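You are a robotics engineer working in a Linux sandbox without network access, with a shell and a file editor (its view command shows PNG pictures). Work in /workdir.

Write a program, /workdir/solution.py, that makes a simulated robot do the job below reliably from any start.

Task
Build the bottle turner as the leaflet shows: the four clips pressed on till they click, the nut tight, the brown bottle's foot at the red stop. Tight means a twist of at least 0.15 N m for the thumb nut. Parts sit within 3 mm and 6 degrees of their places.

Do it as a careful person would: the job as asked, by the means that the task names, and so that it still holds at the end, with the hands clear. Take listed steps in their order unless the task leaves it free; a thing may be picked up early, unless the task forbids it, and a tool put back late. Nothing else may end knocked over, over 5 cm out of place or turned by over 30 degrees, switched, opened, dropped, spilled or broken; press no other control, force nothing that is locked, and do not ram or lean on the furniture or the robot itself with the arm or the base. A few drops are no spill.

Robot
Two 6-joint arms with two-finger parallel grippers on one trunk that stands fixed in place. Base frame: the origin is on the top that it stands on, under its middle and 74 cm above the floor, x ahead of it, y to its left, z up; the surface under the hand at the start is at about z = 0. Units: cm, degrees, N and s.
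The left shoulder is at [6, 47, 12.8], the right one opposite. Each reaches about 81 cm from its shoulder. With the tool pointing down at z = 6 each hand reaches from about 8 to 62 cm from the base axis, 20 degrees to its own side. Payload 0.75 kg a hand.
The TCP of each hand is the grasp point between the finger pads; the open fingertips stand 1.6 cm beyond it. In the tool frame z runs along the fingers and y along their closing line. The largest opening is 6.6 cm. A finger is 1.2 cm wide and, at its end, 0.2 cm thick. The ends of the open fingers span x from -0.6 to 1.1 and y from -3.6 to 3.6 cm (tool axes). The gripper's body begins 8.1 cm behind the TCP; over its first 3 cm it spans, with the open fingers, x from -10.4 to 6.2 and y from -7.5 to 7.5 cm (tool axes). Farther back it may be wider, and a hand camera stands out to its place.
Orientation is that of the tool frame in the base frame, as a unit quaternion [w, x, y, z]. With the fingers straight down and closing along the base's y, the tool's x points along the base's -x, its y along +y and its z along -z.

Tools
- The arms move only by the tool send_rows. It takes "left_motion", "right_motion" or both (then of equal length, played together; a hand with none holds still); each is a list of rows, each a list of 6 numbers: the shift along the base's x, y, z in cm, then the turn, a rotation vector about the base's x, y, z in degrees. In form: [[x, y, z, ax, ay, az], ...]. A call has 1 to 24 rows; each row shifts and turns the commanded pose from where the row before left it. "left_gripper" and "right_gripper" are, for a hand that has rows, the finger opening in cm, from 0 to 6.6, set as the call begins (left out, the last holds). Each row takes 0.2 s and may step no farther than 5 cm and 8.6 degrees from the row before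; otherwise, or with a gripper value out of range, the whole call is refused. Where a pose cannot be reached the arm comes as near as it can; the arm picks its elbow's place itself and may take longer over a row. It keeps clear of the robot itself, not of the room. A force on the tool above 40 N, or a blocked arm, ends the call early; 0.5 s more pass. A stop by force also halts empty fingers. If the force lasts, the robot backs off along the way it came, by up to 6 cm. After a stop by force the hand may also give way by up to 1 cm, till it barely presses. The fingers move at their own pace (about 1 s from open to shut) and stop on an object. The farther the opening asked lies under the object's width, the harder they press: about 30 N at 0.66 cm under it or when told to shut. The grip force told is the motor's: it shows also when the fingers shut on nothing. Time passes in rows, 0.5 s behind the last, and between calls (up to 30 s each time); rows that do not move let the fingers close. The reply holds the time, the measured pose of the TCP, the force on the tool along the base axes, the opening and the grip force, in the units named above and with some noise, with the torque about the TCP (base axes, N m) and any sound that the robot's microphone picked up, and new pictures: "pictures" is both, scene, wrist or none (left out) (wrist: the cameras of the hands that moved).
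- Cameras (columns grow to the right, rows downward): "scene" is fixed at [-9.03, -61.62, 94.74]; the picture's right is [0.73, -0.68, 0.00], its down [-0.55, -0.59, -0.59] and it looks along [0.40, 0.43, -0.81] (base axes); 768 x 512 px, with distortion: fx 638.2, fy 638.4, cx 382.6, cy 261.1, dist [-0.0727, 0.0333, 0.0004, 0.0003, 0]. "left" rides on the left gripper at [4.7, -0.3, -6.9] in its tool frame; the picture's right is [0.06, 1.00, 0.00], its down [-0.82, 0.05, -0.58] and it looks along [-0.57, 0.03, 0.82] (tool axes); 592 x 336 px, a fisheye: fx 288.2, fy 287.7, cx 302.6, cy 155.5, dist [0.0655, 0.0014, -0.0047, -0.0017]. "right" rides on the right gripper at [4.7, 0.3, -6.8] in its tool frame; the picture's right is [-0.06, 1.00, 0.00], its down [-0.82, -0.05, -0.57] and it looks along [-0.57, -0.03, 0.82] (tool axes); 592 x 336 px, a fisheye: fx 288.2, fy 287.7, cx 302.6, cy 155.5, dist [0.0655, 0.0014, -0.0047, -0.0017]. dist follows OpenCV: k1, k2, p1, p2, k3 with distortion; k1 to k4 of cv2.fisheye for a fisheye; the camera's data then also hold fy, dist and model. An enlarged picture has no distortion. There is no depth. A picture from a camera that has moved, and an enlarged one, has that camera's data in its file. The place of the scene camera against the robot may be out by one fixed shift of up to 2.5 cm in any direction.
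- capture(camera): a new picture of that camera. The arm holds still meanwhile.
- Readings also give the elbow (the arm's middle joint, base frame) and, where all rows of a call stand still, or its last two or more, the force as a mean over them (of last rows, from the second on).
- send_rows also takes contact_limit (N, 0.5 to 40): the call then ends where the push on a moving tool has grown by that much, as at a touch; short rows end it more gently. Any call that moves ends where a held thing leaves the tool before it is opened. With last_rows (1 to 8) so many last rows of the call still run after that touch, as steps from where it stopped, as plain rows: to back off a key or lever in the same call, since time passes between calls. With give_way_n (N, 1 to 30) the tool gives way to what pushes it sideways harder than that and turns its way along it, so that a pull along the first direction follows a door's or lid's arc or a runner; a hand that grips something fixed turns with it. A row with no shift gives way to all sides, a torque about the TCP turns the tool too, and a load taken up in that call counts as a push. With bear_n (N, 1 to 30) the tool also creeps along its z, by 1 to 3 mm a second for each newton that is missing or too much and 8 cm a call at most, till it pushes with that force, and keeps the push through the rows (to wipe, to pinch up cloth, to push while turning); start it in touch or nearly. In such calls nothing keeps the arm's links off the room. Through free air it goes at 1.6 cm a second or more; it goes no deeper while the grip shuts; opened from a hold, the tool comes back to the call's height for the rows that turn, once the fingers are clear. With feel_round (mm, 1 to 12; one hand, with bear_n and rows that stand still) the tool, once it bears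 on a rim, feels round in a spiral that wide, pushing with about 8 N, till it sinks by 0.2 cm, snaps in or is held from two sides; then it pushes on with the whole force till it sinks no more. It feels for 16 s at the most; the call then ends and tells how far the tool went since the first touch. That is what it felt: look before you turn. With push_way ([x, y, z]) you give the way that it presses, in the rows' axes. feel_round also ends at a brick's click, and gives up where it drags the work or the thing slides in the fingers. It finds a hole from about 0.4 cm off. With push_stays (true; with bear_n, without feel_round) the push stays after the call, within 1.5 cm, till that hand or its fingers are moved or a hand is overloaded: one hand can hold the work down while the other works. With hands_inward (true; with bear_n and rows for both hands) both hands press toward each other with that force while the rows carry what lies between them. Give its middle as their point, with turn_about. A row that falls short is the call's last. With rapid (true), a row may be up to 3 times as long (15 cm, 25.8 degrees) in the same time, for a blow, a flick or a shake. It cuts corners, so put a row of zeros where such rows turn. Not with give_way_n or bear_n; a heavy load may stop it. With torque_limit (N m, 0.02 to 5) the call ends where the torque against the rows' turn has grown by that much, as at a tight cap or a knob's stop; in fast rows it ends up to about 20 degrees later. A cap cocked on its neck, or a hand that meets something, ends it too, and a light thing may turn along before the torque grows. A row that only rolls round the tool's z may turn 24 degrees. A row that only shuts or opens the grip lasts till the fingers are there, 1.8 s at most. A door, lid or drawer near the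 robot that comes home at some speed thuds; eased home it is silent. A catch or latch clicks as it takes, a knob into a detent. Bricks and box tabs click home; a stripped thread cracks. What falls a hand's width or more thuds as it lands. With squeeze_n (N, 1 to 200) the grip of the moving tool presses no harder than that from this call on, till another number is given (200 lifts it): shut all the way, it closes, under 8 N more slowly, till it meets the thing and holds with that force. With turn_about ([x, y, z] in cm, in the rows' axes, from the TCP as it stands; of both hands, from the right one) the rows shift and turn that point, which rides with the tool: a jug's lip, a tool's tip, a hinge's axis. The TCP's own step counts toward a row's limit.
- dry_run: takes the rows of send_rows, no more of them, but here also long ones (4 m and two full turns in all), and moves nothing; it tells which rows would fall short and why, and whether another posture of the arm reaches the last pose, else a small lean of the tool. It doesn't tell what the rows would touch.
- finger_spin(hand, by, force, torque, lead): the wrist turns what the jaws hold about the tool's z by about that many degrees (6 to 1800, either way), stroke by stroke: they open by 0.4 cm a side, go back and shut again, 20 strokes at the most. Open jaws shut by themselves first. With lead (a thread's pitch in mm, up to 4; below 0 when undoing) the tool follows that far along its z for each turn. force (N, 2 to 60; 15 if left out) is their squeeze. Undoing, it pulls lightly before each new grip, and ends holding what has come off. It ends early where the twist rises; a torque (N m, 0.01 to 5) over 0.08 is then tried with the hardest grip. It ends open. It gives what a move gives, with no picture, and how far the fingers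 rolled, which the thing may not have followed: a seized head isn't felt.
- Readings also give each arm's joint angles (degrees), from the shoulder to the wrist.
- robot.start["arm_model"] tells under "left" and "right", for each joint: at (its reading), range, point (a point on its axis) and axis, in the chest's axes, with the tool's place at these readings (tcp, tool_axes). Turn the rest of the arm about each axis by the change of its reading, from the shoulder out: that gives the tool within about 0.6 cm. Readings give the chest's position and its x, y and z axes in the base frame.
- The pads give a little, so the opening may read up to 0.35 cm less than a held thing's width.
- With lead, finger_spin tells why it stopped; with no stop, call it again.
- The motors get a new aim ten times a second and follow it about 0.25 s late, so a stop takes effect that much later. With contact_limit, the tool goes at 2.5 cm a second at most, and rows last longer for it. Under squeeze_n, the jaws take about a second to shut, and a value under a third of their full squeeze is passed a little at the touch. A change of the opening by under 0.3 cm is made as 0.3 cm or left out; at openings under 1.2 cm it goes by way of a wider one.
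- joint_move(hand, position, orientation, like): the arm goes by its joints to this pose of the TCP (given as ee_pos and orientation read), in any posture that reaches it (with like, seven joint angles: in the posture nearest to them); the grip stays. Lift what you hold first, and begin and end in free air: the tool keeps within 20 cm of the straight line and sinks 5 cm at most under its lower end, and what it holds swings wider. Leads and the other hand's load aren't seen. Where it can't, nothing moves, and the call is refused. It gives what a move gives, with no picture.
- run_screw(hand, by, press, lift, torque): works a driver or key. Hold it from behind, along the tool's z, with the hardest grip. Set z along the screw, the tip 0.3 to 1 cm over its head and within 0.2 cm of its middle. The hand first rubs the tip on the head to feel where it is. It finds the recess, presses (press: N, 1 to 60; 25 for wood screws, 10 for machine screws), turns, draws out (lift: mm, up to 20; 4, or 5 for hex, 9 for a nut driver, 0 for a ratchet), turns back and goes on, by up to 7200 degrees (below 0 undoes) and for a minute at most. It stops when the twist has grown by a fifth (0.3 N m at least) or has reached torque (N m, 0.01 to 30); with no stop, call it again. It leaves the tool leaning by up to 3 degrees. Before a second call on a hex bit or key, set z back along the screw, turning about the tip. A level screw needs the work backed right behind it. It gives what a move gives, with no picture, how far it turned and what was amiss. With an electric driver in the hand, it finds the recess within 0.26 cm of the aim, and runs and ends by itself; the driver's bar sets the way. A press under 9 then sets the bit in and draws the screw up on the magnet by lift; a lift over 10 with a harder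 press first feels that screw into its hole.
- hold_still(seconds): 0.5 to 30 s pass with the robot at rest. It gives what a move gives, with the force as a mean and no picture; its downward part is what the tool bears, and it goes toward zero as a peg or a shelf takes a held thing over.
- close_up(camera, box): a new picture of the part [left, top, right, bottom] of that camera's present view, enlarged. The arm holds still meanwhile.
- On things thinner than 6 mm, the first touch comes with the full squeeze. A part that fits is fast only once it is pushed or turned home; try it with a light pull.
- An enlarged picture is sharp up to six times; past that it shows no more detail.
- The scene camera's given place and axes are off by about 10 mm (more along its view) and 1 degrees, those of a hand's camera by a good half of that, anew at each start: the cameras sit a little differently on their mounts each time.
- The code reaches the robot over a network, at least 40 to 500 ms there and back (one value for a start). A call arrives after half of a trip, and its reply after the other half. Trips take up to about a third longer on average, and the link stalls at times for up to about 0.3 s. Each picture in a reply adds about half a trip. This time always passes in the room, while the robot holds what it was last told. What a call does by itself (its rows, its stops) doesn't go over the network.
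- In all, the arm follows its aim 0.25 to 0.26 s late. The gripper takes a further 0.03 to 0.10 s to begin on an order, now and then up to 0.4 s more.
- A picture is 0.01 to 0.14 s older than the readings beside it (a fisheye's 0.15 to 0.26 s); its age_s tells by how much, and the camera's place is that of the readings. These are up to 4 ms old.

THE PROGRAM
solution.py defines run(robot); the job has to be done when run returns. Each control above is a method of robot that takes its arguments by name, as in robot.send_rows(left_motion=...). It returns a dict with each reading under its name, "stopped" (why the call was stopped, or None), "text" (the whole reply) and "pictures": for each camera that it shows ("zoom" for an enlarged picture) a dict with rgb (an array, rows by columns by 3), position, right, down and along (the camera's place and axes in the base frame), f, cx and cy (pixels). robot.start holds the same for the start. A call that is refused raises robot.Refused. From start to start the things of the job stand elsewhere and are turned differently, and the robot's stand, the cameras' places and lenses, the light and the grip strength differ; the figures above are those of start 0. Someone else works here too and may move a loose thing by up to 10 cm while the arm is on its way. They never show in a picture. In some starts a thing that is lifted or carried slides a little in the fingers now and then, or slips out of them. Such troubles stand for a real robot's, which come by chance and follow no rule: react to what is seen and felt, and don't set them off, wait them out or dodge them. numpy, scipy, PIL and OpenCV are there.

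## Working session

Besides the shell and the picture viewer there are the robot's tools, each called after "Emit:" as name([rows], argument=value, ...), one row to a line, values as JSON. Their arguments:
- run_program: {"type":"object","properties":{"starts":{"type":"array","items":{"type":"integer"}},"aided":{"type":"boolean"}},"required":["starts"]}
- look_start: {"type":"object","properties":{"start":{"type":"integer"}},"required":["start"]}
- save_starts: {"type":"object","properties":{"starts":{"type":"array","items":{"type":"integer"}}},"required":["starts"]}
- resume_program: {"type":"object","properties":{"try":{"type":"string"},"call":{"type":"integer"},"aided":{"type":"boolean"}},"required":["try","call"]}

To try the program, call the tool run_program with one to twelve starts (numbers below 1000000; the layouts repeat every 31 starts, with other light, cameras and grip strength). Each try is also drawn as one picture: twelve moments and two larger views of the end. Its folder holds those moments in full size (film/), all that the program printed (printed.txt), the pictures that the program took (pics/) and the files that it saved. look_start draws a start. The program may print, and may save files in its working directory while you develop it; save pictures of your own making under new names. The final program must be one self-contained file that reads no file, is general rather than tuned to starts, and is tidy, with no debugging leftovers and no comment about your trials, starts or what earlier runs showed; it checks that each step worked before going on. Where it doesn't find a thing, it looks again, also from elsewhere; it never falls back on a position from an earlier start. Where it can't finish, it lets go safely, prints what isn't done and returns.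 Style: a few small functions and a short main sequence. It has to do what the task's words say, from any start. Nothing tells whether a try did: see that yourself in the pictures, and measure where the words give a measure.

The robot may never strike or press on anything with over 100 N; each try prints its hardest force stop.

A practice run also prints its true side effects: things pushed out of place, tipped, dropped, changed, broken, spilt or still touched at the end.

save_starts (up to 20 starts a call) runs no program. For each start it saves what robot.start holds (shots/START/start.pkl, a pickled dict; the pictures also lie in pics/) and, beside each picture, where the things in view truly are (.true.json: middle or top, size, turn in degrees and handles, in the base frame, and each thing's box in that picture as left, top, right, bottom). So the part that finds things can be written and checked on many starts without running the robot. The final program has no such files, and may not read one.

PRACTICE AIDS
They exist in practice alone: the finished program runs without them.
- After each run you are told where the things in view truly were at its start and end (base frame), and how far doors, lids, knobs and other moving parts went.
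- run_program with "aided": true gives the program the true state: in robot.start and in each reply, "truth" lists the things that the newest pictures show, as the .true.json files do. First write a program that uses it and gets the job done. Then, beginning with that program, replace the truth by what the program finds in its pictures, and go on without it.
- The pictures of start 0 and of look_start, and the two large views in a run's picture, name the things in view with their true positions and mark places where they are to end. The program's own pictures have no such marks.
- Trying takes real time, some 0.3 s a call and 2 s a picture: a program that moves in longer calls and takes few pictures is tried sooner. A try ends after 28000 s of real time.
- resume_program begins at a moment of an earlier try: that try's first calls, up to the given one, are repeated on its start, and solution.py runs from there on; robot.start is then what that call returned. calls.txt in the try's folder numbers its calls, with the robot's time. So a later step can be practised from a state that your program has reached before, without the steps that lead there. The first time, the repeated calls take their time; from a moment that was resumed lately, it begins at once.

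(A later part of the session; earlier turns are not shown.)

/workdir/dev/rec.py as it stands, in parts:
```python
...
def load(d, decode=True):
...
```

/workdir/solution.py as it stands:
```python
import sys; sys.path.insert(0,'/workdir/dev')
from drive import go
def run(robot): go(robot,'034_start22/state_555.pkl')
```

```bash
cd /workdir && cat tmp/solution_dev.py dev/drive.py dev/s.sh build.py dev/aid.py dev/rec.py dev/ed.py; tail -60 runs/035_start22/out.txt
```

```text
import sys; sys.path.insert(0,'/workdir/dev')
from drive import go
def run(robot): go(robot)
from aid import *
import traceback,time
NOM={'stop peg':[(-11,-2,5.4)],'bearing block':[(x,y,3.7) for x,y in BLOCK_HOLES],'roller':[(-5,.6,5.4),(-5,-4.6,5.4)],'bearing clip':[(x,y,6.05) for x,y in BLOCK_HOLES],
 'hopper post':[(7.8,5.5,7.9)],'catch pan':[(10,-2,2.7)],'small brown bottle':[(-.05,-2,8.65)],'hopper arm':[(7.8,1.65,13.4)],'sand hopper':[(7.8,-2,14.6)]}
def judge(T):
    b=[t for t in T if t['name']=='turner base'][0]; B=frame([*b['centre'][:2],0],[0,0,b['yaw']]); out=[]
    for t in T:
        if t['name'] in NOM:
            c=apply(inv(B),t['centre']); d=min((c-n for n in NOM[t['name']]),key=np.linalg.norm); yaw=(t['yaw']-b['yaw']+45)%90-45
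            out.append('%s %s%s t%s%s'%(t['name'].split()[-1][:4],','.join('%.0f'%(x*10) for x in d),'' if t['name'] in('stop peg','sand hopper') else ' y%.0f'%yaw,t.get('tilt'),' !!' if np.linalg.norm(d)>.3 else ''))
    print('JUDGE(mm)',len(out),'; '.join(out))
def go(robot,state=None,stop=99):
    robot=setup(robot); done=[]; count=[0]; orig=core.persist; t0=time.time()
    if state:
        bench,done=restore(robot,'/workdir/runs/'+state); robot.n=int(state.split('_')[-1][:-4])
        for h in bench.hands: h.note(robot.start if 'right_ee_pos' in robot.start else robot.hold_still(seconds=.5))
        core.Bench=lambda robot: bench
    def persist(bench,step,*args):
        k=count[0]; count[0]+=1
        if k<len(done): return None if done[k] is None else bench.things[done[k]]
        if k>=stop: raise core.GiveUp('dev stop')
        save(bench,robot,'%d %s'%(k,step.__name__),list(done))
        r=orig(bench,step,*args); done.append(bench.things.index(r) if isinstance(r,Thing) else None); return r
    core.persist=persist; fits=open('fits.pkl','wb'); fit0=core.fit; names={id(k.shape):n for n,k in ALL.items()}
    def fit(picture,shape,*a):
        r=fit0(picture,shape,*a)
        if id(shape) in names: pickle.dump((robot.n,names[id(shape)],picture.pose,r.pose,r.score,picture.cast),fits); fits.flush()
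        return r
    core.fit=fit
    try: core.run(robot)
    except Exception: traceback.print_exc(file=sys.stdout)
    T=robot.capture(camera='scene').get('truth')
    if T: judge(T)
    print('real %.0f s'%(time.time()-t0))
#!/bin/bash
# s.sh RUN [pattern] : short form of a run's log
grep -E "${2:-^==|^in |^final|Setback|LOST|JUDGE|Not done|Trace|Error|real}" /workdir/runs/$1/out.txt | grep -v SAVED | sed -E 's/ +/ /g; s/\[ /[/g; s/\b0\././g' | cut -c1-${3:-400}
import glob,sys
src=''.join(open(f).read() for f in sorted(glob.glob('/workdir/src/[a-z]_*.py')))
open('/workdir/dev/core.py','w').write(src)
import sys; sys.path[:0]=['/workdir/dev','/workdir']
from rec import Rec
import core
from core import *
np.set_printoptions(precision=2,suppress=True,linewidth=220)
KINDS={'stop peg':PEG,'bearing block':BLOCK,'roller':ROLLER,'bearing clip':CLIP,'hopper post':POST,'catch pan':PAN,'small brown bottle':BOTTLE,'hopper arm':ARM,'sand hopper':HOPPER}
def tw(T): return gap(np.eye(4),T)
def setup(robot):
    sys.stdout=open('out.txt','w',buffering=1)
    return Rec(robot)
def from_truth(bench,T):
    b=[t for t in T if t['name']=='turner base'][0]; B=frame([*b['centre'][:2],0],[0,0,b['yaw']]); C=bench.base.pose@inv(B); print('world shift',tw(C))
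    for t in T:
        if t['name'] in KINDS: k=KINDS[t['name']]; bench.add(k,C@frame([*t['centre'][:2],0],[0,0,t['yaw']])@k.rests[0])
def of(bench,kind): return [t for t in bench.things if t.kind is kind]
def compare(bench,T):
    b=[t for t in T if t['name']=='turner base'][0]; B=frame([*b['centre'][:2],0],[0,0,b['yaw']]); C=bench.base.pose@inv(B); print('world shift',tw(C))
    for t in T:
        if t['name'] in KINDS:
            k=KINDS[t['name']]; G=C@frame([*t['centre'][:2],0],[0,0,t['yaw']])@k.rests[0]
            ds=[gap(G,th.pose) for th in of(bench,k) if th.pose is not None]; print('  ',t['name'],min(ds,key=lambda d:np.linalg.norm(d[:2]))[[0,1,5]] if ds else None)

import pickle,os,glob
ALL={k.name:k for k in vars(core).values() if isinstance(k,Kind)}; ALL.update({k.name+'/s':k.support for k in list(ALL.values()) if k.support})
NAME={id(k):n for n,k in ALL.items()}
def save(bench,robot,tag,extra=None):
    H=[{k:v for k,v in vars(h).items() if k not in('robot','reply','load')} for h in bench.hands]
    for d,h in zip(H,bench.hands): d['load']=bench.things.index(h.load) if h.load else None
    T=[(NAME[id(t.kind)],{k:v for k,v in vars(t).items() if k!='kind'}) for t in bench.things]
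    H[0]['wall']=bench.left_wall; pickle.dump((H,T,bench.things.index(bench.base),extra),open('state_%d.pkl'%robot.n,'wb')); print('== SAVED',robot.n,tag,bench.hands[0].reply['clock'],bench.hands[1].reply['clock'])
def restore(robot,path):
    H,T,b,extra=pickle.load(open(path,'rb')); bench=Bench.__new__(Bench); bench.hands=[]; bench.things=[]
    for n,d in T: t=Thing(ALL[n],None); vars(t).update(d); bench.things.append(t)
    for d in H: h=Hand.__new__(Hand); vars(h).update(d); h.robot=robot; h.load=None if d['load'] is None else bench.things[d['load']]; h.reply={'clock':0,'stopped':None}; bench.hands.append(h)
    bench.base=bench.things[b]; bench.easel=bench.things[b+1]; bench.left_wall=H[0].get('wall',56.5 if 'start5/' in path else 66.5); return bench,extra
def truth_rel(h,name):
    T=h.robot.capture(camera='scene')['truth']; b=[t for t in T if t['name']=='turner base']
    for t in T:
        if t['name']==name and b:
            B=frame([*b[0]['centre'][:2],0],[0,0,b[0]['yaw']]); c=apply(inv(B),t['centre'])
            if abs(c[0])<17 and abs(c[1])<9: print('   TRUE',name,c,t['yaw']-b[0]['yaw'],t['tilt'],t['foot_top_z'])
import pickle, time, numpy as np
class Rec:
    """Records every call and reply into log.pkl."""
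    def __init__(s, robot):
        s.r=robot; s.start=robot.start; s.Refused=robot.Refused; s.n=0; s.f=open('log.pkl','wb'); s.dump('start',{},robot.start,0)
    def dump(s,name,kw,rep,dt):
        import cv2
        rep=dict(rep); pics={}
        for c,p in (rep.get('pictures') or {}).items():
            q=dict(p); q['rgb']=cv2.imencode('.png',np.ascontiguousarray(p['rgb']),[cv2.IMWRITE_PNG_COMPRESSION,1])[1]; pics[c]=q
        rep['pictures']=pics
        pickle.dump((s.n,name,kw,rep,dt),s.f); s.f.flush()
    def __getattr__(s,name):
        def call(**kw):
            t=time.time(); rep=getattr(s.r,name)(**kw); s.n+=1; s.dump(name,kw,rep,time.time()-t); return rep
        return call
def load(d, decode=True):
    import cv2
    out=[]
    with open(d+'/log.pkl','rb') as f:
        while True:
            try: e=pickle.load(f)
            except Exception: break
            if decode:
                for p in e[3]['pictures'].values(): p['rgb']=cv2.imdecode(p['rgb'],1)
            out.append(e)
    return out
def rd(f): return open('/workdir/src/'+f).read()
def wr(f,s): open('/workdir/src/'+f,'w').write(s)
def sub(f,a,b):
    s=rd(f); assert s.count(a)==1,(f,a,s.count(a)); wr(f,s.replace(a,b))
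def fn(f,name,new):
    """replace a top-level function or a method by new text"""
    import re
    s=rd(f); m=re.search(r'^( *)(def|class) %s\b'%name,s,re.M); assert m,name; ind=m.group(1)
    e=re.search(r'\n+(?=^ {0,%d}\S)'%len(ind),s[m.end():],re.M); end=m.end()+e.start() if e else len(s.rstrip('\n'))
    wr(f,s[:m.start()]+new.strip('\n')+s[end:] if new else s[:m.start()]+s[end:].lstrip('\n'))
  stroke [ -0.04  -0.13  -0.04  -0.03  -0.03 -60.  ] -0.07 2.4  
  stroke [ 0.04 -0.02  0.04 -0.18 -0.22 60.24] 0.02 3.6  
base 0.97 0.97 0.15 0.06 [-0.01 -0.    0.03  0.01 -0.13  0.04]
host 1.00 0.97 464 0.07 [-0.02  0.17 -0.11  2.99  0.63 -1.65]
  settle 2 [ 0.04 -0.02  0.09]
  stroke [ -0.01  -0.1   -0.05  -0.01   0.36 -60.13] -0.03 2.32  
  stroke [ 0.09  0.11  0.11 -0.06 -0.23 59.99] 0.01 3.64  
base 0.95 0.97 0.14 0.10 [ 0.01 -0.04  0.02 -0.05 -0.08 -0.03]
host 0.98 0.97 446 0.06 [ 0.    0.04 -0.09  2.56  0.53 -1.42]
  settle 1 [-0.09 -0.05 -0.05]
  stroke [ -0.07  -0.08   0.06   0.13  -0.37 -60.21] 0.07 2.4  
  stroke [-0.15  0.21  0.14 -0.09 -0.17 59.68] 0.03 3.6  
base 0.96 0.97 0.15 0.10 [-0.    0.03  0.04 -0.01 -0.11 -0.01]
host 0.99 0.98 456 0.06 [ 0.01 -0.01 -0.06  1.34  0.34 -1.71]
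  settle 2 [ 0.04  0.05 -0.05]
  stroke [  0.01   0.11  -0.02  -0.58   0.32 -57.  ] -0.06 2.32 stopped in row 18 (left hand): the torque grew by the amount asked; th 
  stroke [ 0.09 -0.19  0.03  0.05 -0.07 59.94] 0.02 3.64  
base 0.97 0.98 0.15 0.06 [-0.    0.05  0.04  0.01 -0.11  0.01]
host 0.92 0.90 478 0.07 [-0.09  0.24 -0.24  1.21  0.28 -1.87]
  settle 1 [ 0.03  0.01 -0.06]
  stroke [ 0.03  0.12  0.3  -0.71 -0.57 48.76] 0.06 2.32 stopped in row 3 (left hand): the torque grew by the amount asked; the 
== SAVED 794 23 mount 1417.4 1137.6
== take hopper right cost 0.5 lean 24 5 6.6 [ 33.   -32.58   0.5 ] 1137.6 794
see 0.87 0.82 396 [-0.1   0.26 -0.09 -0.1   0.14  2.77]
  settle 1 [-0.    0.04  0.15]
see 0.77 0.72 490 [-0.01  0.02 -0.05 -0.17 -0.02  0.4 ]
  settle 1 [0.04 0.14 0.08]
  settle 1 [-0.07 -0.03 -0.03]
grip 4.76 [ 0.1   0.03 -0.01 -0.09  0.26 -0.03]
== insert hopper effort 0.0 805
held 0.58 0.58 422 [ 0.07  0.02 -0.01 -0.24  0.73  0.38] 
base 0.91 0.90 0.26 0.06 [-0.03 -0.1  -0.04 -0.11 -0.12 -0.02]
host 0.98 0.86 479 0.04 [-0.01 -0.14 -0.08  1.04 -0.22 -1.76]
  hover [-0.05  0.05  3.78  0.11  0.08  0.38]
held 0.57 0.58 423 [ 0.03 -0.01 -0.03  0.05  0.19  0.01] 
base 1.00 0.99 0.21 0.06 [-0.01  0.03 -0.02 -0.07 -0.15  0.02]
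host 0.94 0.80 448 0.05 [ 0.01 -0.12 -0.07  1.29  0.07 -1.89]
  hover [-0.08  0.04  3.06  0.1  -0.04 -0.17]
held 0.58 0.58 420 [-0.01 -0.01  0.01  0.05 -0.09  0.08] 
base 1.00 0.99 0.21 0.05 [ 0.01  0.   -0.01 -0.08 -0.15  0.01]
host 0.90 0.77 436 0.04 [ 0.   -0.14 -0.05  1.    0.19 -1.77]
  hover [ 0.08  0.06  2.61 -0.12 -0.05  0.08]
  settle 0 [ 0.03 -0.1  -0.16]
  sink 0 [ 0.19 -0.05  2.49  0.04 -0.31 -0.08] [6.0, 11.5, 2.3]  
  sink 4 [-0.21 -0.07  1.81  0.04  0.69 -0.06] [6.7, 12.0, 3.6]  
  sink 0 [ 0.08  0.07  1.56 -0.03  0.02 -0.02] [8.1, 14.5, 3.7]  
  sink 0 [ 0.12  0.1   1.4  -0.   -0.13 -0.01] [7.8, 14.9, 4.5]  
  sink 0 [ 0.21  0.14  1.36 -0.02 -0.57 -0.05] [6.8, 13.5, 5.5]  
  sink 4 [-0.13 -0.   -0.06  0.44  0.85 -0.06] [-1.3, -1.1, 3.7]  
  sink 0 [ 0.15  0.12 -0.03  0.24 -0.34  0.18] [6.3, 12.8, 4.6]  
  sink 4 [ 0.09  0.22 -0.14 -0.07 -0.22 -0.06] [3.2, 7.0, 9.8]  
held 0.60 0.60 434 [-0.04 -0.01 -0.11 -0.06 -0.76 -0.34] 
base 0.98 0.93 0.26 0.06 [-0.03 -0.02 -0.02 -0.16 -0.24 -0.09]
host 0.95 0.77 308 0.07 [-0.13 -0.22  0.02  0.28  0.05 -1.29]
in [ 0.09 -0.04 -0.11 -0.11 -1.11 -0.07]
base 0.98 0.97 0.28 0.05 [ 0.06 -0.    0.04  0.06 -0.18  0.13]
host 0.93 0.79 249 0.12 [-0.02 -0.09 -0.09  1.78  0.05 -2.25]
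final 0.68 0.70 293 [-0.08 -0.15  0.    1.03  0.1  -0.17]
JUDGE(mm) 15 bloc 0,-0,0 y0 t0; bloc 0,1,1 y0 t4; bloc 0,-1,0 y0 t0; bloc 0,1,0 y0 t0; roll 1,2,0 y0 t7; roll 1,-1,0 y0 t12; bott 2,-0,0 y0 t3; peg -1,-0,0 t0; post -0,-2,0 y0 t1; arm -0,-2,-1 y-2 t1; hopp -2,-3,-1 t1 !!; pan -1,-0,0 y0 t0; clip 0,-1,-0 y0 t0; clip 0,1,-0 y-1 t0; clip 0,2,0 y-1 t4
real 288 s
```

```bash
cd /workdir && python3 build.py && cp tmp/solution_dev.py solution.py
```

```text
(no output)
```

Emit:
run_program(starts=[4,5,9,25,42,52], aided=true)

```text
start 4: the program ran to its end; ended at 2000 s after 1158 calls; force stops 0; side effects: none; picture: runs/036_start4/film.png
truly, at the start (base frame, cm): turner base middle [33.3, 2.6, 2.3], turned -80.0 degrees; bearing block middle [32.4, 47.2, 2.5], turned -61.0 degrees; bearing block middle [35.7, 29.1, 2.5], turned -111.0 degrees; bearing block middle [33.1, 38.2, 2.5], turned -70.0 degrees; bearing block middle [30.2, 30.9, 2.5], turned -106.0 degrees; roller middle [46.6, 36.5, 2.3], turned -64.0 degrees; roller middle [52.3, 39.2, 2.3], turned -64.0 degrees; small brown bottle middle [46.0, -37.2, 3.7], turned -82.0 degrees; stop peg middle [35.9, -19.5, 4.7], turned 79.0 degrees; hopper post middle [34.6, -26.1, 7.2], turned -101.0 degrees; hopper arm middle [13.0, -30.1, 0.6], turned 177.0 degrees; sand hopper middle [33.2, -33.7, 3.7], turned 79.0 degrees; catch pan middle [13.8, -14.9, 1.5], turned -119.0 degrees; bearing clip middle [17.8, 45.3, 0.7], turned -61.0 degrees; bearing clip middle [24.8, 38.3, 0.7], turned -77.0 degrees; bearing clip middle [11.2, 26.5, 0.7], turned -108.0 degrees
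truly, at the end (base frame, cm): turner base middle [33.3, 2.6, 2.3], turned -80.0 degrees; bearing block middle [29.3, -1.5, 3.7], turned -80.0 degrees; bearing block middle [31.7, 15.9, 3.7], turned -80.0 degrees; bearing block middle [34.6, -0.6, 3.8], turned -80.0 degrees; bearing block middle [26.5, 15.0, 3.7], turned -80.0 degrees; roller middle [33.3, 7.6, 5.4], turned -80.0 degrees; roller middle [27.9, 6.6, 5.4], turned -80.0 degrees; small brown bottle middle [31.4, 2.4, 8.7], turned -80.0 degrees; stop peg middle [29.5, 13.2, 5.4], turned -160.0 degrees; hopper post middle [40.0, -4.2, 7.9], turned -81.0 degrees; hopper arm middle [36.2, -4.8, 13.4], turned -82.0 degrees; sand hopper middle [32.6, -5.2, 14.5], turned 116.0 degrees; catch pan middle [33.0, -7.5, 2.7], turned -80.0 degrees; bearing clip middle [34.7, -0.6, 6.1], turned -80.0 degrees; bearing clip middle [29.3, -1.5, 6.0], turned -80.0 degrees; bearing clip middle [26.5, 15.0, 6.0], turned -80.0 degrees

start 5: the program ran to its end; ended at 1570 s after 987 calls; force stops 0; side effects: none; picture: runs/036_start5/film.png
truly, at the start (base frame, cm): turner base middle [37.9, -6.2, 2.3], turned -96.0 degrees; bearing block middle [29.6, 40.1, 2.5], turned -113.0 degrees; bearing block middle [19.5, 29.2, 2.5], turned -50.0 degrees; bearing block middle [17.5, 16.9, 2.5], turned -124.0 degrees; bearing block middle [23.8, 12.3, 2.5], turned -57.0 degrees; roller middle [48.0, 29.3, 2.3], turned -111.0 degrees; roller middle [54.0, 27.0, 2.3], turned -111.0 degrees; small brown bottle middle [47.6, -44.2, 3.7], turned -112.0 degrees; stop peg middle [33.1, -31.7, 4.7], turned 101.0 degrees; hopper post middle [34.4, -38.2, 7.2], turned -79.0 degrees; hopper arm middle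 [11.7, -30.9, 0.6], turned 160.0 degrees; sand hopper middle [35.9, -45.9, 3.7], turned 101.0 degrees; catch pan middle [22.4, -31.3, 1.5], turned -57.0 degrees; bearing clip middle [15.5, 38.6, 0.7], turned -98.0 degrees; bearing clip middle [34.3, 17.3, 0.7], turned -53.0 degrees; bearing clip middle [26.5, 21.1, 0.7], turned -127.0 degrees
truly, at the end (base frame, cm): turner base middle [37.9, -6.2, 2.3], turned -96.0 degrees; bearing block middle [39.9, 7.1, 3.7], turned -95.0 degrees; bearing block middle [34.7, 7.6, 3.7], turned -96.0 degrees; bearing block middle [33.0, -9.1, 3.7], turned -96.0 degrees; bearing block middle [38.3, -9.6, 3.8], turned -96.0 degrees; roller middle [33.8, -0.8, 5.4], turned 84.0 degrees; roller middle [39.2, -1.4, 5.4], turned 85.0 degrees; small brown bottle middle [36.0, -6.0, 8.6], turned -95.0 degrees; stop peg middle [37.1, 5.0, 5.4], turned 160.0 degrees; hopper post middle [42.5, -14.5, 7.9], turned -96.0 degrees; hopper arm middle [38.6, -14.0, 13.3], turned -97.0 degrees; sand hopper middle [35.0, -13.6, 14.5], turned 148.0 degrees; catch pan middle [35.0, -16.0, 2.7], turned -96.0 degrees; bearing clip middle [38.5, -9.6, 6.1], turned 85.0 degrees; bearing clip middle [34.7, 7.6, 6.0], turned -96.0 degrees; bearing clip middle [32.9, -9.1, 6.0], turned -96.0 degrees

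start 9: the program ran to its end; ended at 762 s after 437 calls; force stops 7, the hardest at 43 N; side effects: none; picture: runs/036_start9/film.png
truly, at the start (base frame, cm): turner base middle [30.8, 7.3, 2.3], turned -78.0 degrees; bearing block middle [29.6, 46.5, 2.5], turned -75.0 degrees; bearing block middle [35.4, 33.1, 2.5], turned -119.0 degrees; bearing block middle [27.8, 30.5, 2.5], turned -86.0 degrees; bearing block middle [33.8, 27.5, 2.5], turned -95.0 degrees; roller middle [45.5, 37.4, 2.3], turned -66.0 degrees; roller middle [51.3, 40.0, 2.3], turned -66.0 degrees; small brown bottle middle [50.9, -33.6, 3.7], turned -75.0 degrees; stop peg middle [36.8, -19.0, 4.7], turned 88.0 degrees; hopper post middle [36.6, -25.7, 7.2], turned -92.0 degrees; hopper arm middle [28.2, -38.3, 0.6], turned -154.0 degrees; sand hopper middle [36.3, -33.5, 3.7], turned 88.0 degrees; catch pan middle [18.9, -24.2, 1.5], turned -92.0 degrees; bearing clip middle [17.6, 32.1, 0.7], turned -91.0 degrees; bearing clip middle [14.4, 37.6, 0.7], turned -72.0 degrees; bearing clip middle [28.4, 37.7, 0.7], turned -110.0 degrees
truly, at the end (base frame, cm): turner base middle [30.8, 7.3, 2.3], turned -78.0 degrees; bearing block middle [23.5, 19.4, 3.7], turned -78.0 degrees; bearing block middle [28.6, 20.5, 3.7], turned -78.0 degrees; bearing block middle [32.2, 4.1, 3.7], turned -78.0 degrees; bearing block middle [27.1, 3.0, 3.7], turned -78.0 degrees; roller middle [30.4, 12.2, 5.4], turned -78.0 degrees; roller middle [25.3, 11.4, 5.4], turned -77.0 degrees; small brown bottle middle [50.9, -33.6, 3.7], turned -75.0 degrees; stop peg middle [26.5, 17.7, 5.4], turned -164.0 degrees; hopper post middle [36.6, -25.7, 7.2], turned -92.0 degrees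; hopper arm middle [28.2, -38.3, 0.6], turned -154.0 degrees; sand hopper middle [36.3, -33.5, 3.7], turned 88.0 degrees; catch pan middle [18.9, -24.2, 1.5], turned -92.0 degrees; bearing clip middle [17.6, 32.1, 0.7], turned -91.0 degrees; bearing clip middle [14.4, 37.6, 0.7], turned -72.0 degrees; bearing clip middle [28.4, 37.7, 0.7], turned -110.0 degrees

start 25: the program ran to its end; ended at 1655 s after 881 calls; force stops 1, the hardest at 40 N; side effects: none; picture: runs/036_start25/film.png
truly, at the start (base frame, cm): turner base middle [36.2, 6.9, 2.3], turned -65.0 degrees; bearing block middle [30.7, 46.4, 2.5], turned -60.0 degrees; bearing block middle [19.3, 41.2, 2.5], turned -116.0 degrees; bearing block middle [28.4, 36.9, 2.5], turned -125.0 degrees; bearing block middle [29.4, 29.1, 2.5], turned -86.0 degrees; roller middle [39.7, 37.8, 2.3], turned -75.0 degrees; roller middle [45.9, 39.5, 2.3], turned -75.0 degrees; small brown bottle middle [54.1, -31.9, 3.7], turned -83.0 degrees; stop peg middle [34.1, -19.4, 4.7], turned 95.0 degrees; hopper post middle [34.7, -26.1, 7.2], turned -85.0 degrees; hopper arm middle [27.0, -37.9, 0.6], turned -176.0 degrees; sand hopper middle [35.4, -33.8, 3.7], turned 95.0 degrees; catch pan middle [14.8, -15.1, 1.5], turned -121.0 degrees; bearing clip middle [18.0, 46.4, 0.7], turned -57.0 degrees; bearing clip middle [31.3, 32.6, 0.7], turned -85.0 degrees; bearing clip middle [20.2, 35.5, 0.7], turned -117.0 degrees
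truly, at the end (base frame, cm): turner base middle [36.2, 6.9, 2.3], turned -65.0 degrees; bearing block middle [33.3, 1.8, 3.7], turned -66.0 degrees; bearing block middle [26.4, 17.1, 3.7], turned -66.0 degrees; bearing block middle [31.2, 19.3, 3.7], turned 115.0 degrees; bearing block middle [38.2, 4.1, 3.8], turned -65.0 degrees; roller middle [34.8, 11.6, 5.4], turned -65.0 degrees; roller middle [29.8, 9.4, 5.4], turned -66.0 degrees; small brown bottle middle [34.5, 5.9, 8.6], turned -65.0 degrees; stop peg middle [29.8, 16.0, 5.4], turned -172.0 degrees; hopper post middle [44.3, 2.0, 7.9], turned -65.0 degrees; hopper arm middle [40.7, 0.5, 13.3], turned -68.0 degrees; sand hopper middle [37.2, -1.0, 14.5], turned 128.0 degrees; catch pan middle [38.5, -3.1, 2.7], turned -66.0 degrees; bearing clip middle [38.4, 4.1, 6.1], turned 116.0 degrees; bearing clip middle [31.2, 19.3, 6.0], turned -66.0 degrees; bearing clip middle [33.3, 1.8, 6.0], turned 115.0 degrees

start 42: the program ran to its end; ended at 1358 s after 855 calls; force stops 0; side effects: none; picture: runs/036_start42/film.png
truly, at the start (base frame, cm): turner base middle [32.4, -8.8, 2.3], turned -86.0 degrees; bearing block middle [18.4, 37.7, 2.5], turned -64.0 degrees; bearing block middle [29.6, 26.9, 2.5], turned -97.0 degrees; bearing block middle [30.9, 23.4, 2.5], turned -117.0 degrees; bearing block middle [41.7, 11.6, 2.5], turned -104.0 degrees; roller middle [49.8, 27.2, 2.3], turned -94.0 degrees; roller middle [56.1, 26.7, 2.3], turned -94.0 degrees; small brown bottle middle [55.2, -43.2, 3.7], turned -62.0 degrees; stop peg middle [36.7, -37.4, 4.7], turned 89.0 degrees; hopper post middle [36.6, -44.1, 7.2], turned -91.0 degrees; hopper arm middle [27.2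, -33.1, 0.6], turned 171.0 degrees; sand hopper middle [36.4, -51.9, 3.7], turned 89.0 degrees; catch pan middle [18.5, -26.7, 1.5], turned -84.0 degrees; bearing clip middle [29.9, 36.3, 0.7], turned -110.0 degrees; bearing clip middle [15.3, 29.1, 0.7], turned -74.0 degrees; bearing clip middle [17.8, 25.4, 0.7], turned -105.0 degrees
truly, at the end (base frame, cm): turner base middle [32.4, -8.8, 2.3], turned -86.0 degrees; bearing block middle [26.7, 4.3, 3.7], turned -86.0 degrees; bearing block middle [27.9, -12.5, 3.8], turned -86.0 degrees; bearing block middle [32.0, 4.7, 3.7], turned -86.0 degrees; bearing block middle [33.3, -12.1, 3.7], turned -86.0 degrees; roller middle [32.7, -3.8, 5.4], turned -85.0 degrees; roller middle [27.2, -4.2, 5.4], turned 94.0 degrees; small brown bottle middle [30.3, -9.1, 8.6], turned -86.0 degrees; stop peg middle [29.6, 2.1, 5.4], turned 87.0 degrees; hopper post middle [38.3, -16.2, 7.9], turned -86.0 degrees; hopper arm middle [34.4, -16.3, 13.3], turned -88.0 degrees; sand hopper middle [30.8, -16.5, 14.5], turned 140.0 degrees; catch pan middle [31.2, -18.8, 2.7], turned -86.0 degrees; bearing clip middle [32.0, 4.7, 6.0], turned 95.0 degrees; bearing clip middle [33.4, -12.1, 6.0], turned -86.0 degrees; bearing clip middle [27.8, -12.5, 6.1], turned 95.0 degrees

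start 52: the program ran to its end; ended at 1269 s after 836 calls; force stops 0; side effects: none; picture: runs/036_start52/film.png
truly, at the start (base frame, cm): turner base middle [35.8, -3.6, 2.3], turned -79.0 degrees; bearing block middle [30.8, 40.1, 2.5], turned -60.0 degrees; bearing block middle [30.4, 33.2, 2.5], turned -113.0 degrees; bearing block middle [24.8, 26.6, 2.5], turned -94.0 degrees; bearing block middle [18.5, 7.0, 2.5], turned -59.0 degrees; roller middle [37.4, 28.3, 2.3], turned -90.0 degrees; roller middle [43.8, 28.3, 2.3], turned -90.0 degrees; small brown bottle middle [51.7, -44.9, 3.7], turned -126.0 degrees; stop peg middle [36.1, -35.3, 4.7], turned 90.0 degrees; hopper post middle [36.1, -42.0, 7.2], turned -90.0 degrees; hopper arm middle [25.4, -44.0, 0.6], turned -179.0 degrees; sand hopper middle [36.1, -49.8, 3.7], turned 90.0 degrees; catch pan middle [17.1, -23.5, 1.5], turned -103.0 degrees; bearing clip middle [17.5, 33.7, 0.7], turned -110.0 degrees; bearing clip middle [23.9, 31.4, 0.7], turned -70.0 degrees; bearing clip middle [20.3, 12.1, 0.7], turned -110.0 degrees
truly, at the end (base frame, cm): turner base middle [35.8, -3.6, 2.3], turned -80.0 degrees; bearing block middle [31.8, -7.8, 3.7], turned -80.0 degrees; bearing block middle [28.8, 8.7, 3.7], turned -80.0 degrees; bearing block middle [34.0, 9.7, 3.7], turned -79.0 degrees; bearing block middle [37.1, -6.8, 3.7], turned -79.0 degrees; roller middle [35.6, 1.4, 5.4], turned -79.0 degrees; roller middle [30.3, 0.4, 5.4], turned -80.0 degrees; small brown bottle middle [33.9, -3.9, 8.7], turned -79.0 degrees; stop peg middle [31.8, 6.9, 5.4], turned 147.0 degrees; hopper post middle [42.5, -10.3, 7.9], turned -80.0 degrees; hopper arm middle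 [38.7, -10.9, 13.3], turned -80.0 degrees; sand hopper middle [35.0, -11.5, 14.5], turned 149.0 degrees; catch pan middle [35.7, -13.8, 2.7], turned -79.0 degrees; bearing clip middle [31.8, -7.8, 6.0], turned 100.0 degrees; bearing clip middle [37.2, -6.8, 6.0], turned 101.0 degrees; bearing clip middle [34.0, 9.7, 6.0], turned -80.0 degrees
```

```bash
cd /workdir; for s in 4 5 9 25 42 52; do echo "--- $s"; dev/s.sh 036_start$s "Setback|LOST|JUDGE|Not done|Trace|Error|real|set down|While" 600; done
```

```text
--- 4
Setback: the fingers missed the clip.
== set down clip [16. 27. .]
== set down catch pan [16. -9. .]
Setback: the catch pan didn't go in.
Setback: the hand was held up on its way.
JUDGE(mm) 15 bloc -1,-1,0 y0 t0; bloc 0,1,0 y0 t0; bloc -0,1,1 y0 t3; bloc 0,1,0 y0 t0; roll 1,3,0 y0 t15; roll 1,-0,0 y0 t10; bott -1,1,0 y0 t4; peg -1,1,0 t0; post 1,-1,0 y-1 t1; arm -0,-1,0 y-2 t1; hopp -2,-0,-1 t1; pan -1,-0,0 y0 t0; clip -0,2,0 y0 t3; clip -1,-1,-0 y0 t0; clip 0,1,-0 y0 t0
real 1244 s
--- 5
== set down clip [24. 9. .]
== set down thumb nut [24. -36. .]
JUDGE(mm) 15 bloc -0,-0,0 y1 t0; bloc 0,-0,0 y0 t0; bloc -0,0,0 y0 t2; bloc -1,2,1 y0 t4; roll 1,-0,0 y0 t9; roll 1,2,0 y1 t7; bott 0,1,-1 y1 t4; peg -1,0,0 t0; post -0,-1,0 y0 t1; arm -1,-1,-1 y-1 t1; hopp -1,-1,-1 t1; pan 0,1,0 y0 t0; clip -1,4,0 y1 t4 !!; clip 0,-0,-0 y0 t0; clip 0,-1,-0 y0 t2
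real 1038 s
--- 9
Setback: a clip didn't click.
Setback: a clip didn't click.
Setback: a clip didn't click.
Setback: a clip didn't click.
Setback: a clip didn't click.
Setback: a clip didn't click.
Setback: a clip didn't click.
Setback: a clip didn't click.
Not done: a clip didn't click. Still to fit: bottle, hopper, hopper post, hopper arm, thumb nut, catch pan, clip, clip, clip
JUDGE(mm) 15 bloc 0,-0,0 y0 t0; bloc 0,-0,0 y0 t0; bloc 0,1,0 y0 t0; bloc 0,1,0 y0 t0; roll 1,0,0 y0 t11; roll -2,1,0 y1 t11; bott 442,132,-50 y3 t0 !!; peg -1,-0,0 t0; post 257,-67,-7 y-14 t0 !!; arm 363,-137,-128 y14 t0 !!; hopp 333,-11,-109 t0 !!; pan 183,-162,-12 y-14 t0 !!; clip -136,-32,-54 y-13 t0 !!; clip -196,-51,-54 y6 t0 !!; clip -168,34,-54 y-32 t0 !!
real 513 s
--- 25
== set down clip [16. 27. .]
Setback: the thumb nut didn't stay in its place.
JUDGE(mm) 15 bloc -0,-2,-0 y-1 t1; bloc 0,0,-0 y-1 t0; bloc 0,1,-0 y0 t0; bloc -0,0,1 y0 t4; roll 1,1,-0 y0 t5; roll 0,-1,-0 y-1 t10; bott 2,0,-1 y0 t1; peg 0,0,-0 t0; post 1,-2,-0 y0 t1; arm -1,-3,-1 y-3 t1 !!; hopp -2,-4,-1 t1 !!; pan 0,-1,-0 y-1 t0; clip 1,2,0 y1 t4; clip 0,1,-1 y-1 t0; clip -0,-2,-1 y0 t1
real 1014 s
--- 42
== set down clip [16. . .]
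JUDGE(mm) 15 bloc -1,-2,0 y0 t2; bloc -0,-1,1 y0 t4; bloc -1,-1,0 y0 t0; bloc -0,1,0 y0 t2; roll 0,0,0 y1 t11; roll 0,-3,0 y0 t13; bott 2,-1,-1 y0 t6; peg -1,-0,0 t0; post -0,-1,0 y0 t1; arm -2,-2,-1 y-2 t1; hopp -2,-1,-1 t1; pan -1,1,0 y0 t0; clip -1,-1,-0 y1 t0; clip -0,2,-0 y0 t2; clip -0,-2,0 y1 t4
real 904 s
--- 52
JUDGE(mm) 15 bloc 0,-1,0 y0 t0; bloc 1,-2,0 y0 t0; bloc -0,-1,0 y1 t0; bloc -0,1,0 y1 t2; roll 0,1,0 y1 t14; roll 1,-1,0 y0 t10; bott 0,1,0 y1 t2; peg -0,-1,0 t0; post -0,-1,0 y0 t1; arm -1,-1,-1 y0 t1; hopp -2,-2,-1 t1; pan 0,1,0 y1 t0; clip 0,-1,-0 y0 t0; clip -0,2,-0 y1 t2; clip -0,-1,-0 y0 t0
real 878 s
```

```bash
cd /workdir && grep -n "== take clip" runs/036_start9/out.txt; awk '/== take clip/{f=1} f' runs/036_start9/out.txt | sed -E 's/ +/ /g; s/\[ /[/g; s/\b0\././g' | cut -c1-220 | head -90
```

```text
244:== take clip left cost 1.8 lean 12 2.9 4.5 [24.37 27.19  0.  ] 499.3 269
== take clip left cost 1.8 lean 12 2.9 4.5 [24.37 27.19 . ] 499.3 269
see .79 .66 255 [-.05 -.12 -.08 -.07 . .64]
 settle 1 [-.05 -.02 .11]
see .79 .62 313 [. -.05 . .04 .01 -.01]
 settle 1 [.04 .01 .01]
 settle 1 [.04 .04 -.1 ]
grip 2.77 [.06 .04 .09 -. -.05 -.19]
== insert clip effort 1.4 278
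held .64 .64 296 [-. -.05 -.15 .51 -6.62 .47] 
base .98 .98 .44 .03 [-.03 .03 .04 -.14 -.02 .05]
host .74 .73 192 .02 [-. .01 .05 -.2 .2 -.12]
 hover [-.04 .07 3.03 -.17 -.05 .09]
held .64 .62 325 [-.01 .02 -.01 .19 -1.04 .01] 
base 1.00 .99 .41 .03 [-.03 -.02 .06 -.14 -.02 -.04]
host .74 .71 200 .02 [-. .01 .06 -.21 .17 -.16]
 hover [-.11 .01 2.45 .01 -.09 .14]
held .61 .61 324 [-.01 -.01 .01 .14 -.01 .02] 
base 1.00 .99 .40 .03 [.02 -. .04 -.14 -.03 -.01]
host .71 .68 164 .02 [-.01 .02 .07 -.21 .18 -.11]
 hover [-.11 -.04 1.54 -.16 -.11 .07]
 settle 0 [.06 -.1 .01]
 sink 0 [.04 . 1.11 -.15 .05 .04] [.1, -.7, 5.1] 
 sink 0 [.11 .01 .71 -.1 -.05 .02] [1.4, -1.5, 5.0] 
 sink 0 [.1 -.02 .25 -.11 -.05 -.01] [1.2, -1.7, 4.6] 
 sink 0 [.13 -.01 .01 .02 -.24 -.03] [.1, .1, 8.8] 
 sink 0 [.22 .02 -.01 .33 -.44 -.1 ] [-1.5, .3, 12.9] 
 sink 4 [.27 -.03 -.03 .15 -.58 -.2 ] [.8, -.6, 16.4] 
 sink 8 [.3 -.01 -.05 .22 -.67 -.2 ] [.1, -2.3, 23.1] 
held .57 .58 334 [. -. -.01 .33 -.33 .08] 
base .99 .98 .35 .03 [-.05 .03 -.04 -.12 .01 -.01]
host .93 .86 94 .02 [.01 .04 .12 -.13 3.22 -.3 ]
in [.1 .03 -.07 .05 -1.04 -.03]
base 1.00 .99 .51 .03 [.05 -.04 .04 -.18 .01 .05]
host .05 .41 37 .04 [-.01 . .01 -.27 .03 .06]
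final .76 .63 234 [.05 .05 -.09 -1.31 -.41 -.01]
== SAVED 297 10 press 543.4 407.4
== press left cost 1.9 lean 18 297
base 1.00 1.00 .35 .03 [.01 .04 .04 -.12 -.01 .04]
host .50 .65 62 .03 [-.01 .01 .02 -.2 .17 -.04]
base 1.00 .99 .31 .03 [-. -.01 .06 -.14 -.04 -.02]
host .71 .73 77 .02 [-.02 .02 .05 -.26 .44 .1 ]
 touch [.01 .03 -.06 .05 .06 .09]
 press 6 [-.02 .01 -.06] [.09 .06 -.26] [.8, -1.1, 2.7] 
 press 14 [-.1 .17 -.09] [.58 .1 -.17] [4.9, -5.6, 8.8] 
 press 22 [-.12 .31 -.11] [.83 .18 -.43] [-3.5, 2.5, 21.8] 
 press 28 [-.19 .37 -.1 ] [1.23 .3 -.35] [-2.7, 6.6, 24.5] 
 press 34 [-.19 .33 -.12] [1.48 .38 -.44] [-2.5, 9.8, 32.8] 
 press 40 [-.13 .22 -.1 ] [1.38 .45 -.52] [3.2, -2.5, 5.3] stopped in row 2 (left hand): the force on the tool passed its limit at 40 N (the readings are from after the stop); the commanded pose is now the measured one 
Setback: a clip didn't click.
== press left cost 1.9 lean 18 314
base 1.00 1.00 .35 .13 [-. -.02 .04 -.12 -.02 .01]
host .39 .59 63 .03 [-.03 -.01 .03 .09 .43 .15]
base 1.00 .99 .30 .03 [-.03 .02 .04 -.12 -.04 -. ]
host .64 .73 77 .03 [-. -.01 .01 .1 .3 .09]
 touch [.02 -.08 -.03 -.25 -.24 -.38]
 press 6 [-.06 .07 -.04] [.16 .01 . ] [1.8, -2.2, 2.7] 
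 press 14 [-.06 .14 -.1 ] [.41 .08 -.25] [-5.4, 5.3, 11.9] 
 press 22 [-.11 .28 -.12] [.89 .27 -.35] [-2.7, 5.2, 18.2] 
 press 28 [-.12 .28 -.13] [.96 .36 -.36] [-.6, 4.5, 27.2] 
 press 34 [-.14 .35 -.11] [1.29 .51 -.62] [-3.0, 5.2, 32.2] 
 press 40 [-.16 .48 -.12] [1.7 .61 -.7 ] [-3.6, 8.0, 37.8] 
Setback: a clip didn't click.
== press left cost 1.9 lean 18 331
base 1.00 1.00 .39 .03 [.04 -. .06 -.14 -.01 .01]
host .63 .70 63 .03 [-.01 -.02 .02 .16 .44 .15]
base 1.00 1.00 .28 .04 [-.04 .02 .06 -.13 .02 .01]
host .71 .76 75 .03 [-. -.02 . .15 .13 .08]
 touch [.04 .06 -.1 .17 .04 -.34]
 press 6 [.02 .08 -.01] [.19 -.14 .1 ] [2.1, -4.0, 6.5] 
 press 14 [-.05 .13 -.03] [.52 -.3 -.02] [-2.0, 5.4, 13.8] 
 press 22 [-.08 .26 -.05] [.75 -.05 -.14] [-3.3, 1.6, 21.9] 
 press 28 [-.1 .28 -.06] [.83 -. -.47] [-1.5, 3.1, 29.3] 
 press 34 [-.13 .38 -.06] [1.34 .01 -.62] [-2.9, 7.5, 34.1] 
 press 40 [-.11 .28 -. ] [1.17 . -.54] [3.0, -3.8, 4.4] stopped in row 2 (left hand): the force on the tool passed its limit at 42 N (the readings are from after the stop); the commanded pose is now the measured one 
Setback: a clip didn't click.
== press left cost 1.9 lean 18 348
base 1.00 1.00 .37 .03 [.02 .01 .05 -.12 -.02 -.03]
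host .45 .62 64 .02 [-.02 -.01 .03 .04 .14 .14]
base 1.00 .99 .31 .03 [-.01 -.02 .04 -.12 -.04 -. ]
host .66 .72 75 .02 [-.03 -. .04 .03 .18 .19]
 touch [.07 -.03 -.05 -.14 -.1 .04]
 press 6 [-.06 .05 -.07] [.16 .01 . ] [3.4, -4.5, 3.6] 
 press 14 [-.09 .25 -.1 ] [.63 .35 -.28] [-2.4, 4.5, 10.8] 
 press 22 [-.1 .28 -.11] [.78 .52 -.3 ] [-1.2, 3.4, 20.0] 
 press 28 [-.11 .28 -.13] [.96 .36 -.36] [-1.1, 4.6, 29.7] 
 press 34 [-.13 .31 -.12] [1.27 .52 -.53] [-3.4, 6.0, 31.1] 
 press 40 [-.1 .23 -.08] [1.27 .67 -.63] [1.6, -3.5, 5.5] stopped in row 2 (left hand): the force on the tool passed its limit at 40 N (the readings are from after the stop); the commanded pose is now the measured one 
Setback: a clip didn't click.
== press left cost 1.9 lean 18 365
base 1.00 1.00 .36 .03 [.03 -.01 .04 -.12 -.01 -.01]
```

```bash
cd /workdir/dev && cat > h1.py <<'E'
import sys
from rec import load
L=load('/workdir/runs/'+sys.argv[1],decode=False)
for n,name,kw,rep,dt in L:
    for line in rep.get('text','').splitlines():
        if any(w in line for w in sys.argv[2].split('|')): print(n,name,rep.get('clock'),line[:200])
E
python3 h1.py 036_start9 "heard|snap|click|leant|sound" | head -30; python3 h1.py 036_start52 "heard|snap|click|leant|sound"; python3 - <<'E'
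from rec import load
L=load('/workdir/runs/036_start9',decode=False)
for n,name,kw,rep,dt in L[289:293]: print(n,name,rep['text'][:1500]); print()
E
```

```text
319 send_rows 510.3 heard: snap
360 send_rows 560.5 heard: snap
407 send_rows 631.2 heard: snap
454 send_rows 709.2 heard: snap
289 send_rows clock: 534.3
left_ee_pos: [23.38, 18.78, 7.87]
left_orientation: [0.036, 0.614, 0.788, -0.037]
left_ft_force: [1.2, -1.7, 4.6]
left_moment: [0.22, 0.13, 0.01]
left_gripper_width: 2.77
left_finger_force: 32.9
left_joint angles: [56.7, -1.1, 0.0, 121.4, 3.3, 54.4, -21.0]
left_elbow: [9.01, 42.52, 42.88]
right_ee_pos: [32.07, -38.8, 24.48]
right_orientation: [-0.001, -0.118, 0.993, 0.01]
right_ft_force: [0.1, -0.7, 0.4]
right_moment: [-0.01, -0.02, 0.02]
right_gripper_width: 2.54
right_finger_force: 0.1
right_joint angles: [16.7, -16.2, 0.0, 103.9, 1.1, 92.3, 3.1]
right_elbow: [3.5, -47.8, 43.3]
left joints allow a turn about the tool's z of: [150.0, -190.0]
chest position: [0.01, -0.0, 12.78]
chest axes: [[1.0, 0.0, 0.0], [0.0, 1.0, 0.0], [0.0, 0.0, 1.0]]

290 send_rows clock: 535.4
left_ee_pos: [23.4, 18.76, 7.63]
left_orientation: [0.038, 0.614, 0.788, -0.037]
left_ft_force: [0.1, 0.1, 8.8]
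left_moment: [0.14, 0.19, -0.03]
left_gripper_width: 2.77
left_finger_force: 32.9
left_joint angles: [56.8, -0.8, 0.0, 121.7, 3.3, 53.7, -21.0]
left_elbow: [9.01, 42.39, 42.89]
right_ee_pos: [32.07, -38.8, 24.48]
right_orientation: [-0.001, -0.118, 0.993, 0.01]
right_ft_force: [0.2, -0.5, 0.8]
right_moment: [0.02, -0.01, 0.01]
right_gripper_width: 2.54
right_finger_force: 0.1
right_joint angles: [16.7, -16.2, 0.0, 103.9, 1.1, 92.3, 3.1]
right_elbow: [3.5, -47.8, 43.3]
left joints allow a turn about the tool's z of: [150.0, -190.0]
chest position: [0.01, -0.0, 12.78]
chest axes: [[1.0, 0.0, 0.0], [0.0, 1.0, 0.0], [0.0, 0.0, 1.0]]

291 send_rows clock: 536.5
left_ee_pos: [23.44, 18.69, 7.61]
left_orientation: [0.041, 0.614, 0.787, -0.036]
left_ft_force: [-1.5, 0.3, 12.9]
left_moment: [0.23, 0.23, -0.06]
left_gripper_width: 2.77
left_finger_force: 33.2
left_joint angles: [57.0, -0.8, 0.0, 121.7, 2.9, 53.5, -20.6]
left_elbow: [9.01, 42.39, 42.89]
right_ee_pos: [32.07, -38.8, 24.48]
right_orientation: [-0.001, -0.118, 0.993, 0.01]
right_ft_force: [0.0, -0.1, -0.8]
right_moment: [0.01, -0.01, 0.0]
right_gripper_width: 2.54
right_finger_force: 0.0
right_joint angles: [16.7, -16.2, 0.0, 103.9, 1.1, 92.3, 3.1]
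right_elbow: [3.5, -47.8, 43.3]
left joints allow a turn about the tool's z of: [150.0, -190.0]
chest position: [0.01, -0.0, 12.78]
chest axes: [[1.0, 0.0, 0.0001], [0.0, 1.0, 0.0001], [-0.0001, -0.0001, 1.0]]

292 send_rows clock: 537.6
left_ee_pos: [23.41, 18.63, 7.59]
left_orientation: [0.041, 0.615, 0.787, -0.038]
left_ft_force: [0.8, -0.6, 16.4]
left_moment: [0.27, 0.1, -0.03]
left_gripper_width: 2.77
left_finger_force: 32.6
left_joint angles: [56.9, -0.8, 0.0, 121.8, 3.2, 53.2, -20.9]
left_elbow: [9.01, 42.39, 42.89]
right_ee_pos: [32.07, -38.8, 24.48]
right_orientation: [-0.001, -0.118, 0.993, 0.01]
right_ft_force: [0.3, -0.6, -0.2]
right_moment: [-0.02, -0.01, 0.06]
right_gripper_width: 2.54
right_finger_force: 0.1
right_joint angles: [16.7, -16.2, 0.0, 103.9, 1.1, 92.3, 3.1]
right_elbow: [3.5, -47.8, 43.3]
left joints allow a turn about the tool's z of: [150.0, -190.0]
chest position: [0.01, -0.0, 12.78]
chest axes: [[1.0, 0.0, 0.0001], [0.0, 1.0, 0.0001], [-0.0001, -0.0001, 1.0]]
```

```bash
cd /workdir/dev && cat show.py; python3 show.py 036_start9 292 318 | tail -30
```

```text
"""show.py run first last : montage of the close-ups between two calls, and a list of the calls"""
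from tools import *
log=load('../runs/'+sys.argv[1]); a,b=int(sys.argv[2]),int(sys.argv[3]); ims=[];lab=[]
for n,name,kw,rep,dt in log[a:b+1]:
    if name=='close_up': ims.append(np.ascontiguousarray(rep['pictures']['zoom']['rgb'][:,:,::-1])); lab.append(str(n))
    elif len(sys.argv)>4:
        side=sys.argv[4]; print(n,name,len(kw.get(side+'_motion',[])),{k:v for k,v in kw.items() if 'motion' not in k and k not in('position','orientation')},rep.get(side+'_ee_pos'),rep.get(side+'_ft_force'),rep.get(side+'_gripper_width'),rep.get('stopped') or '',[l for l in rep['text'].split('\n') if 'heard' in l or 'reach' in l or 'short' in l] or '')
if ims: montage(ims,'../tmp/m.png',min(len(ims),4),min(1,2.6/min(len(ims),4)),lab)
```

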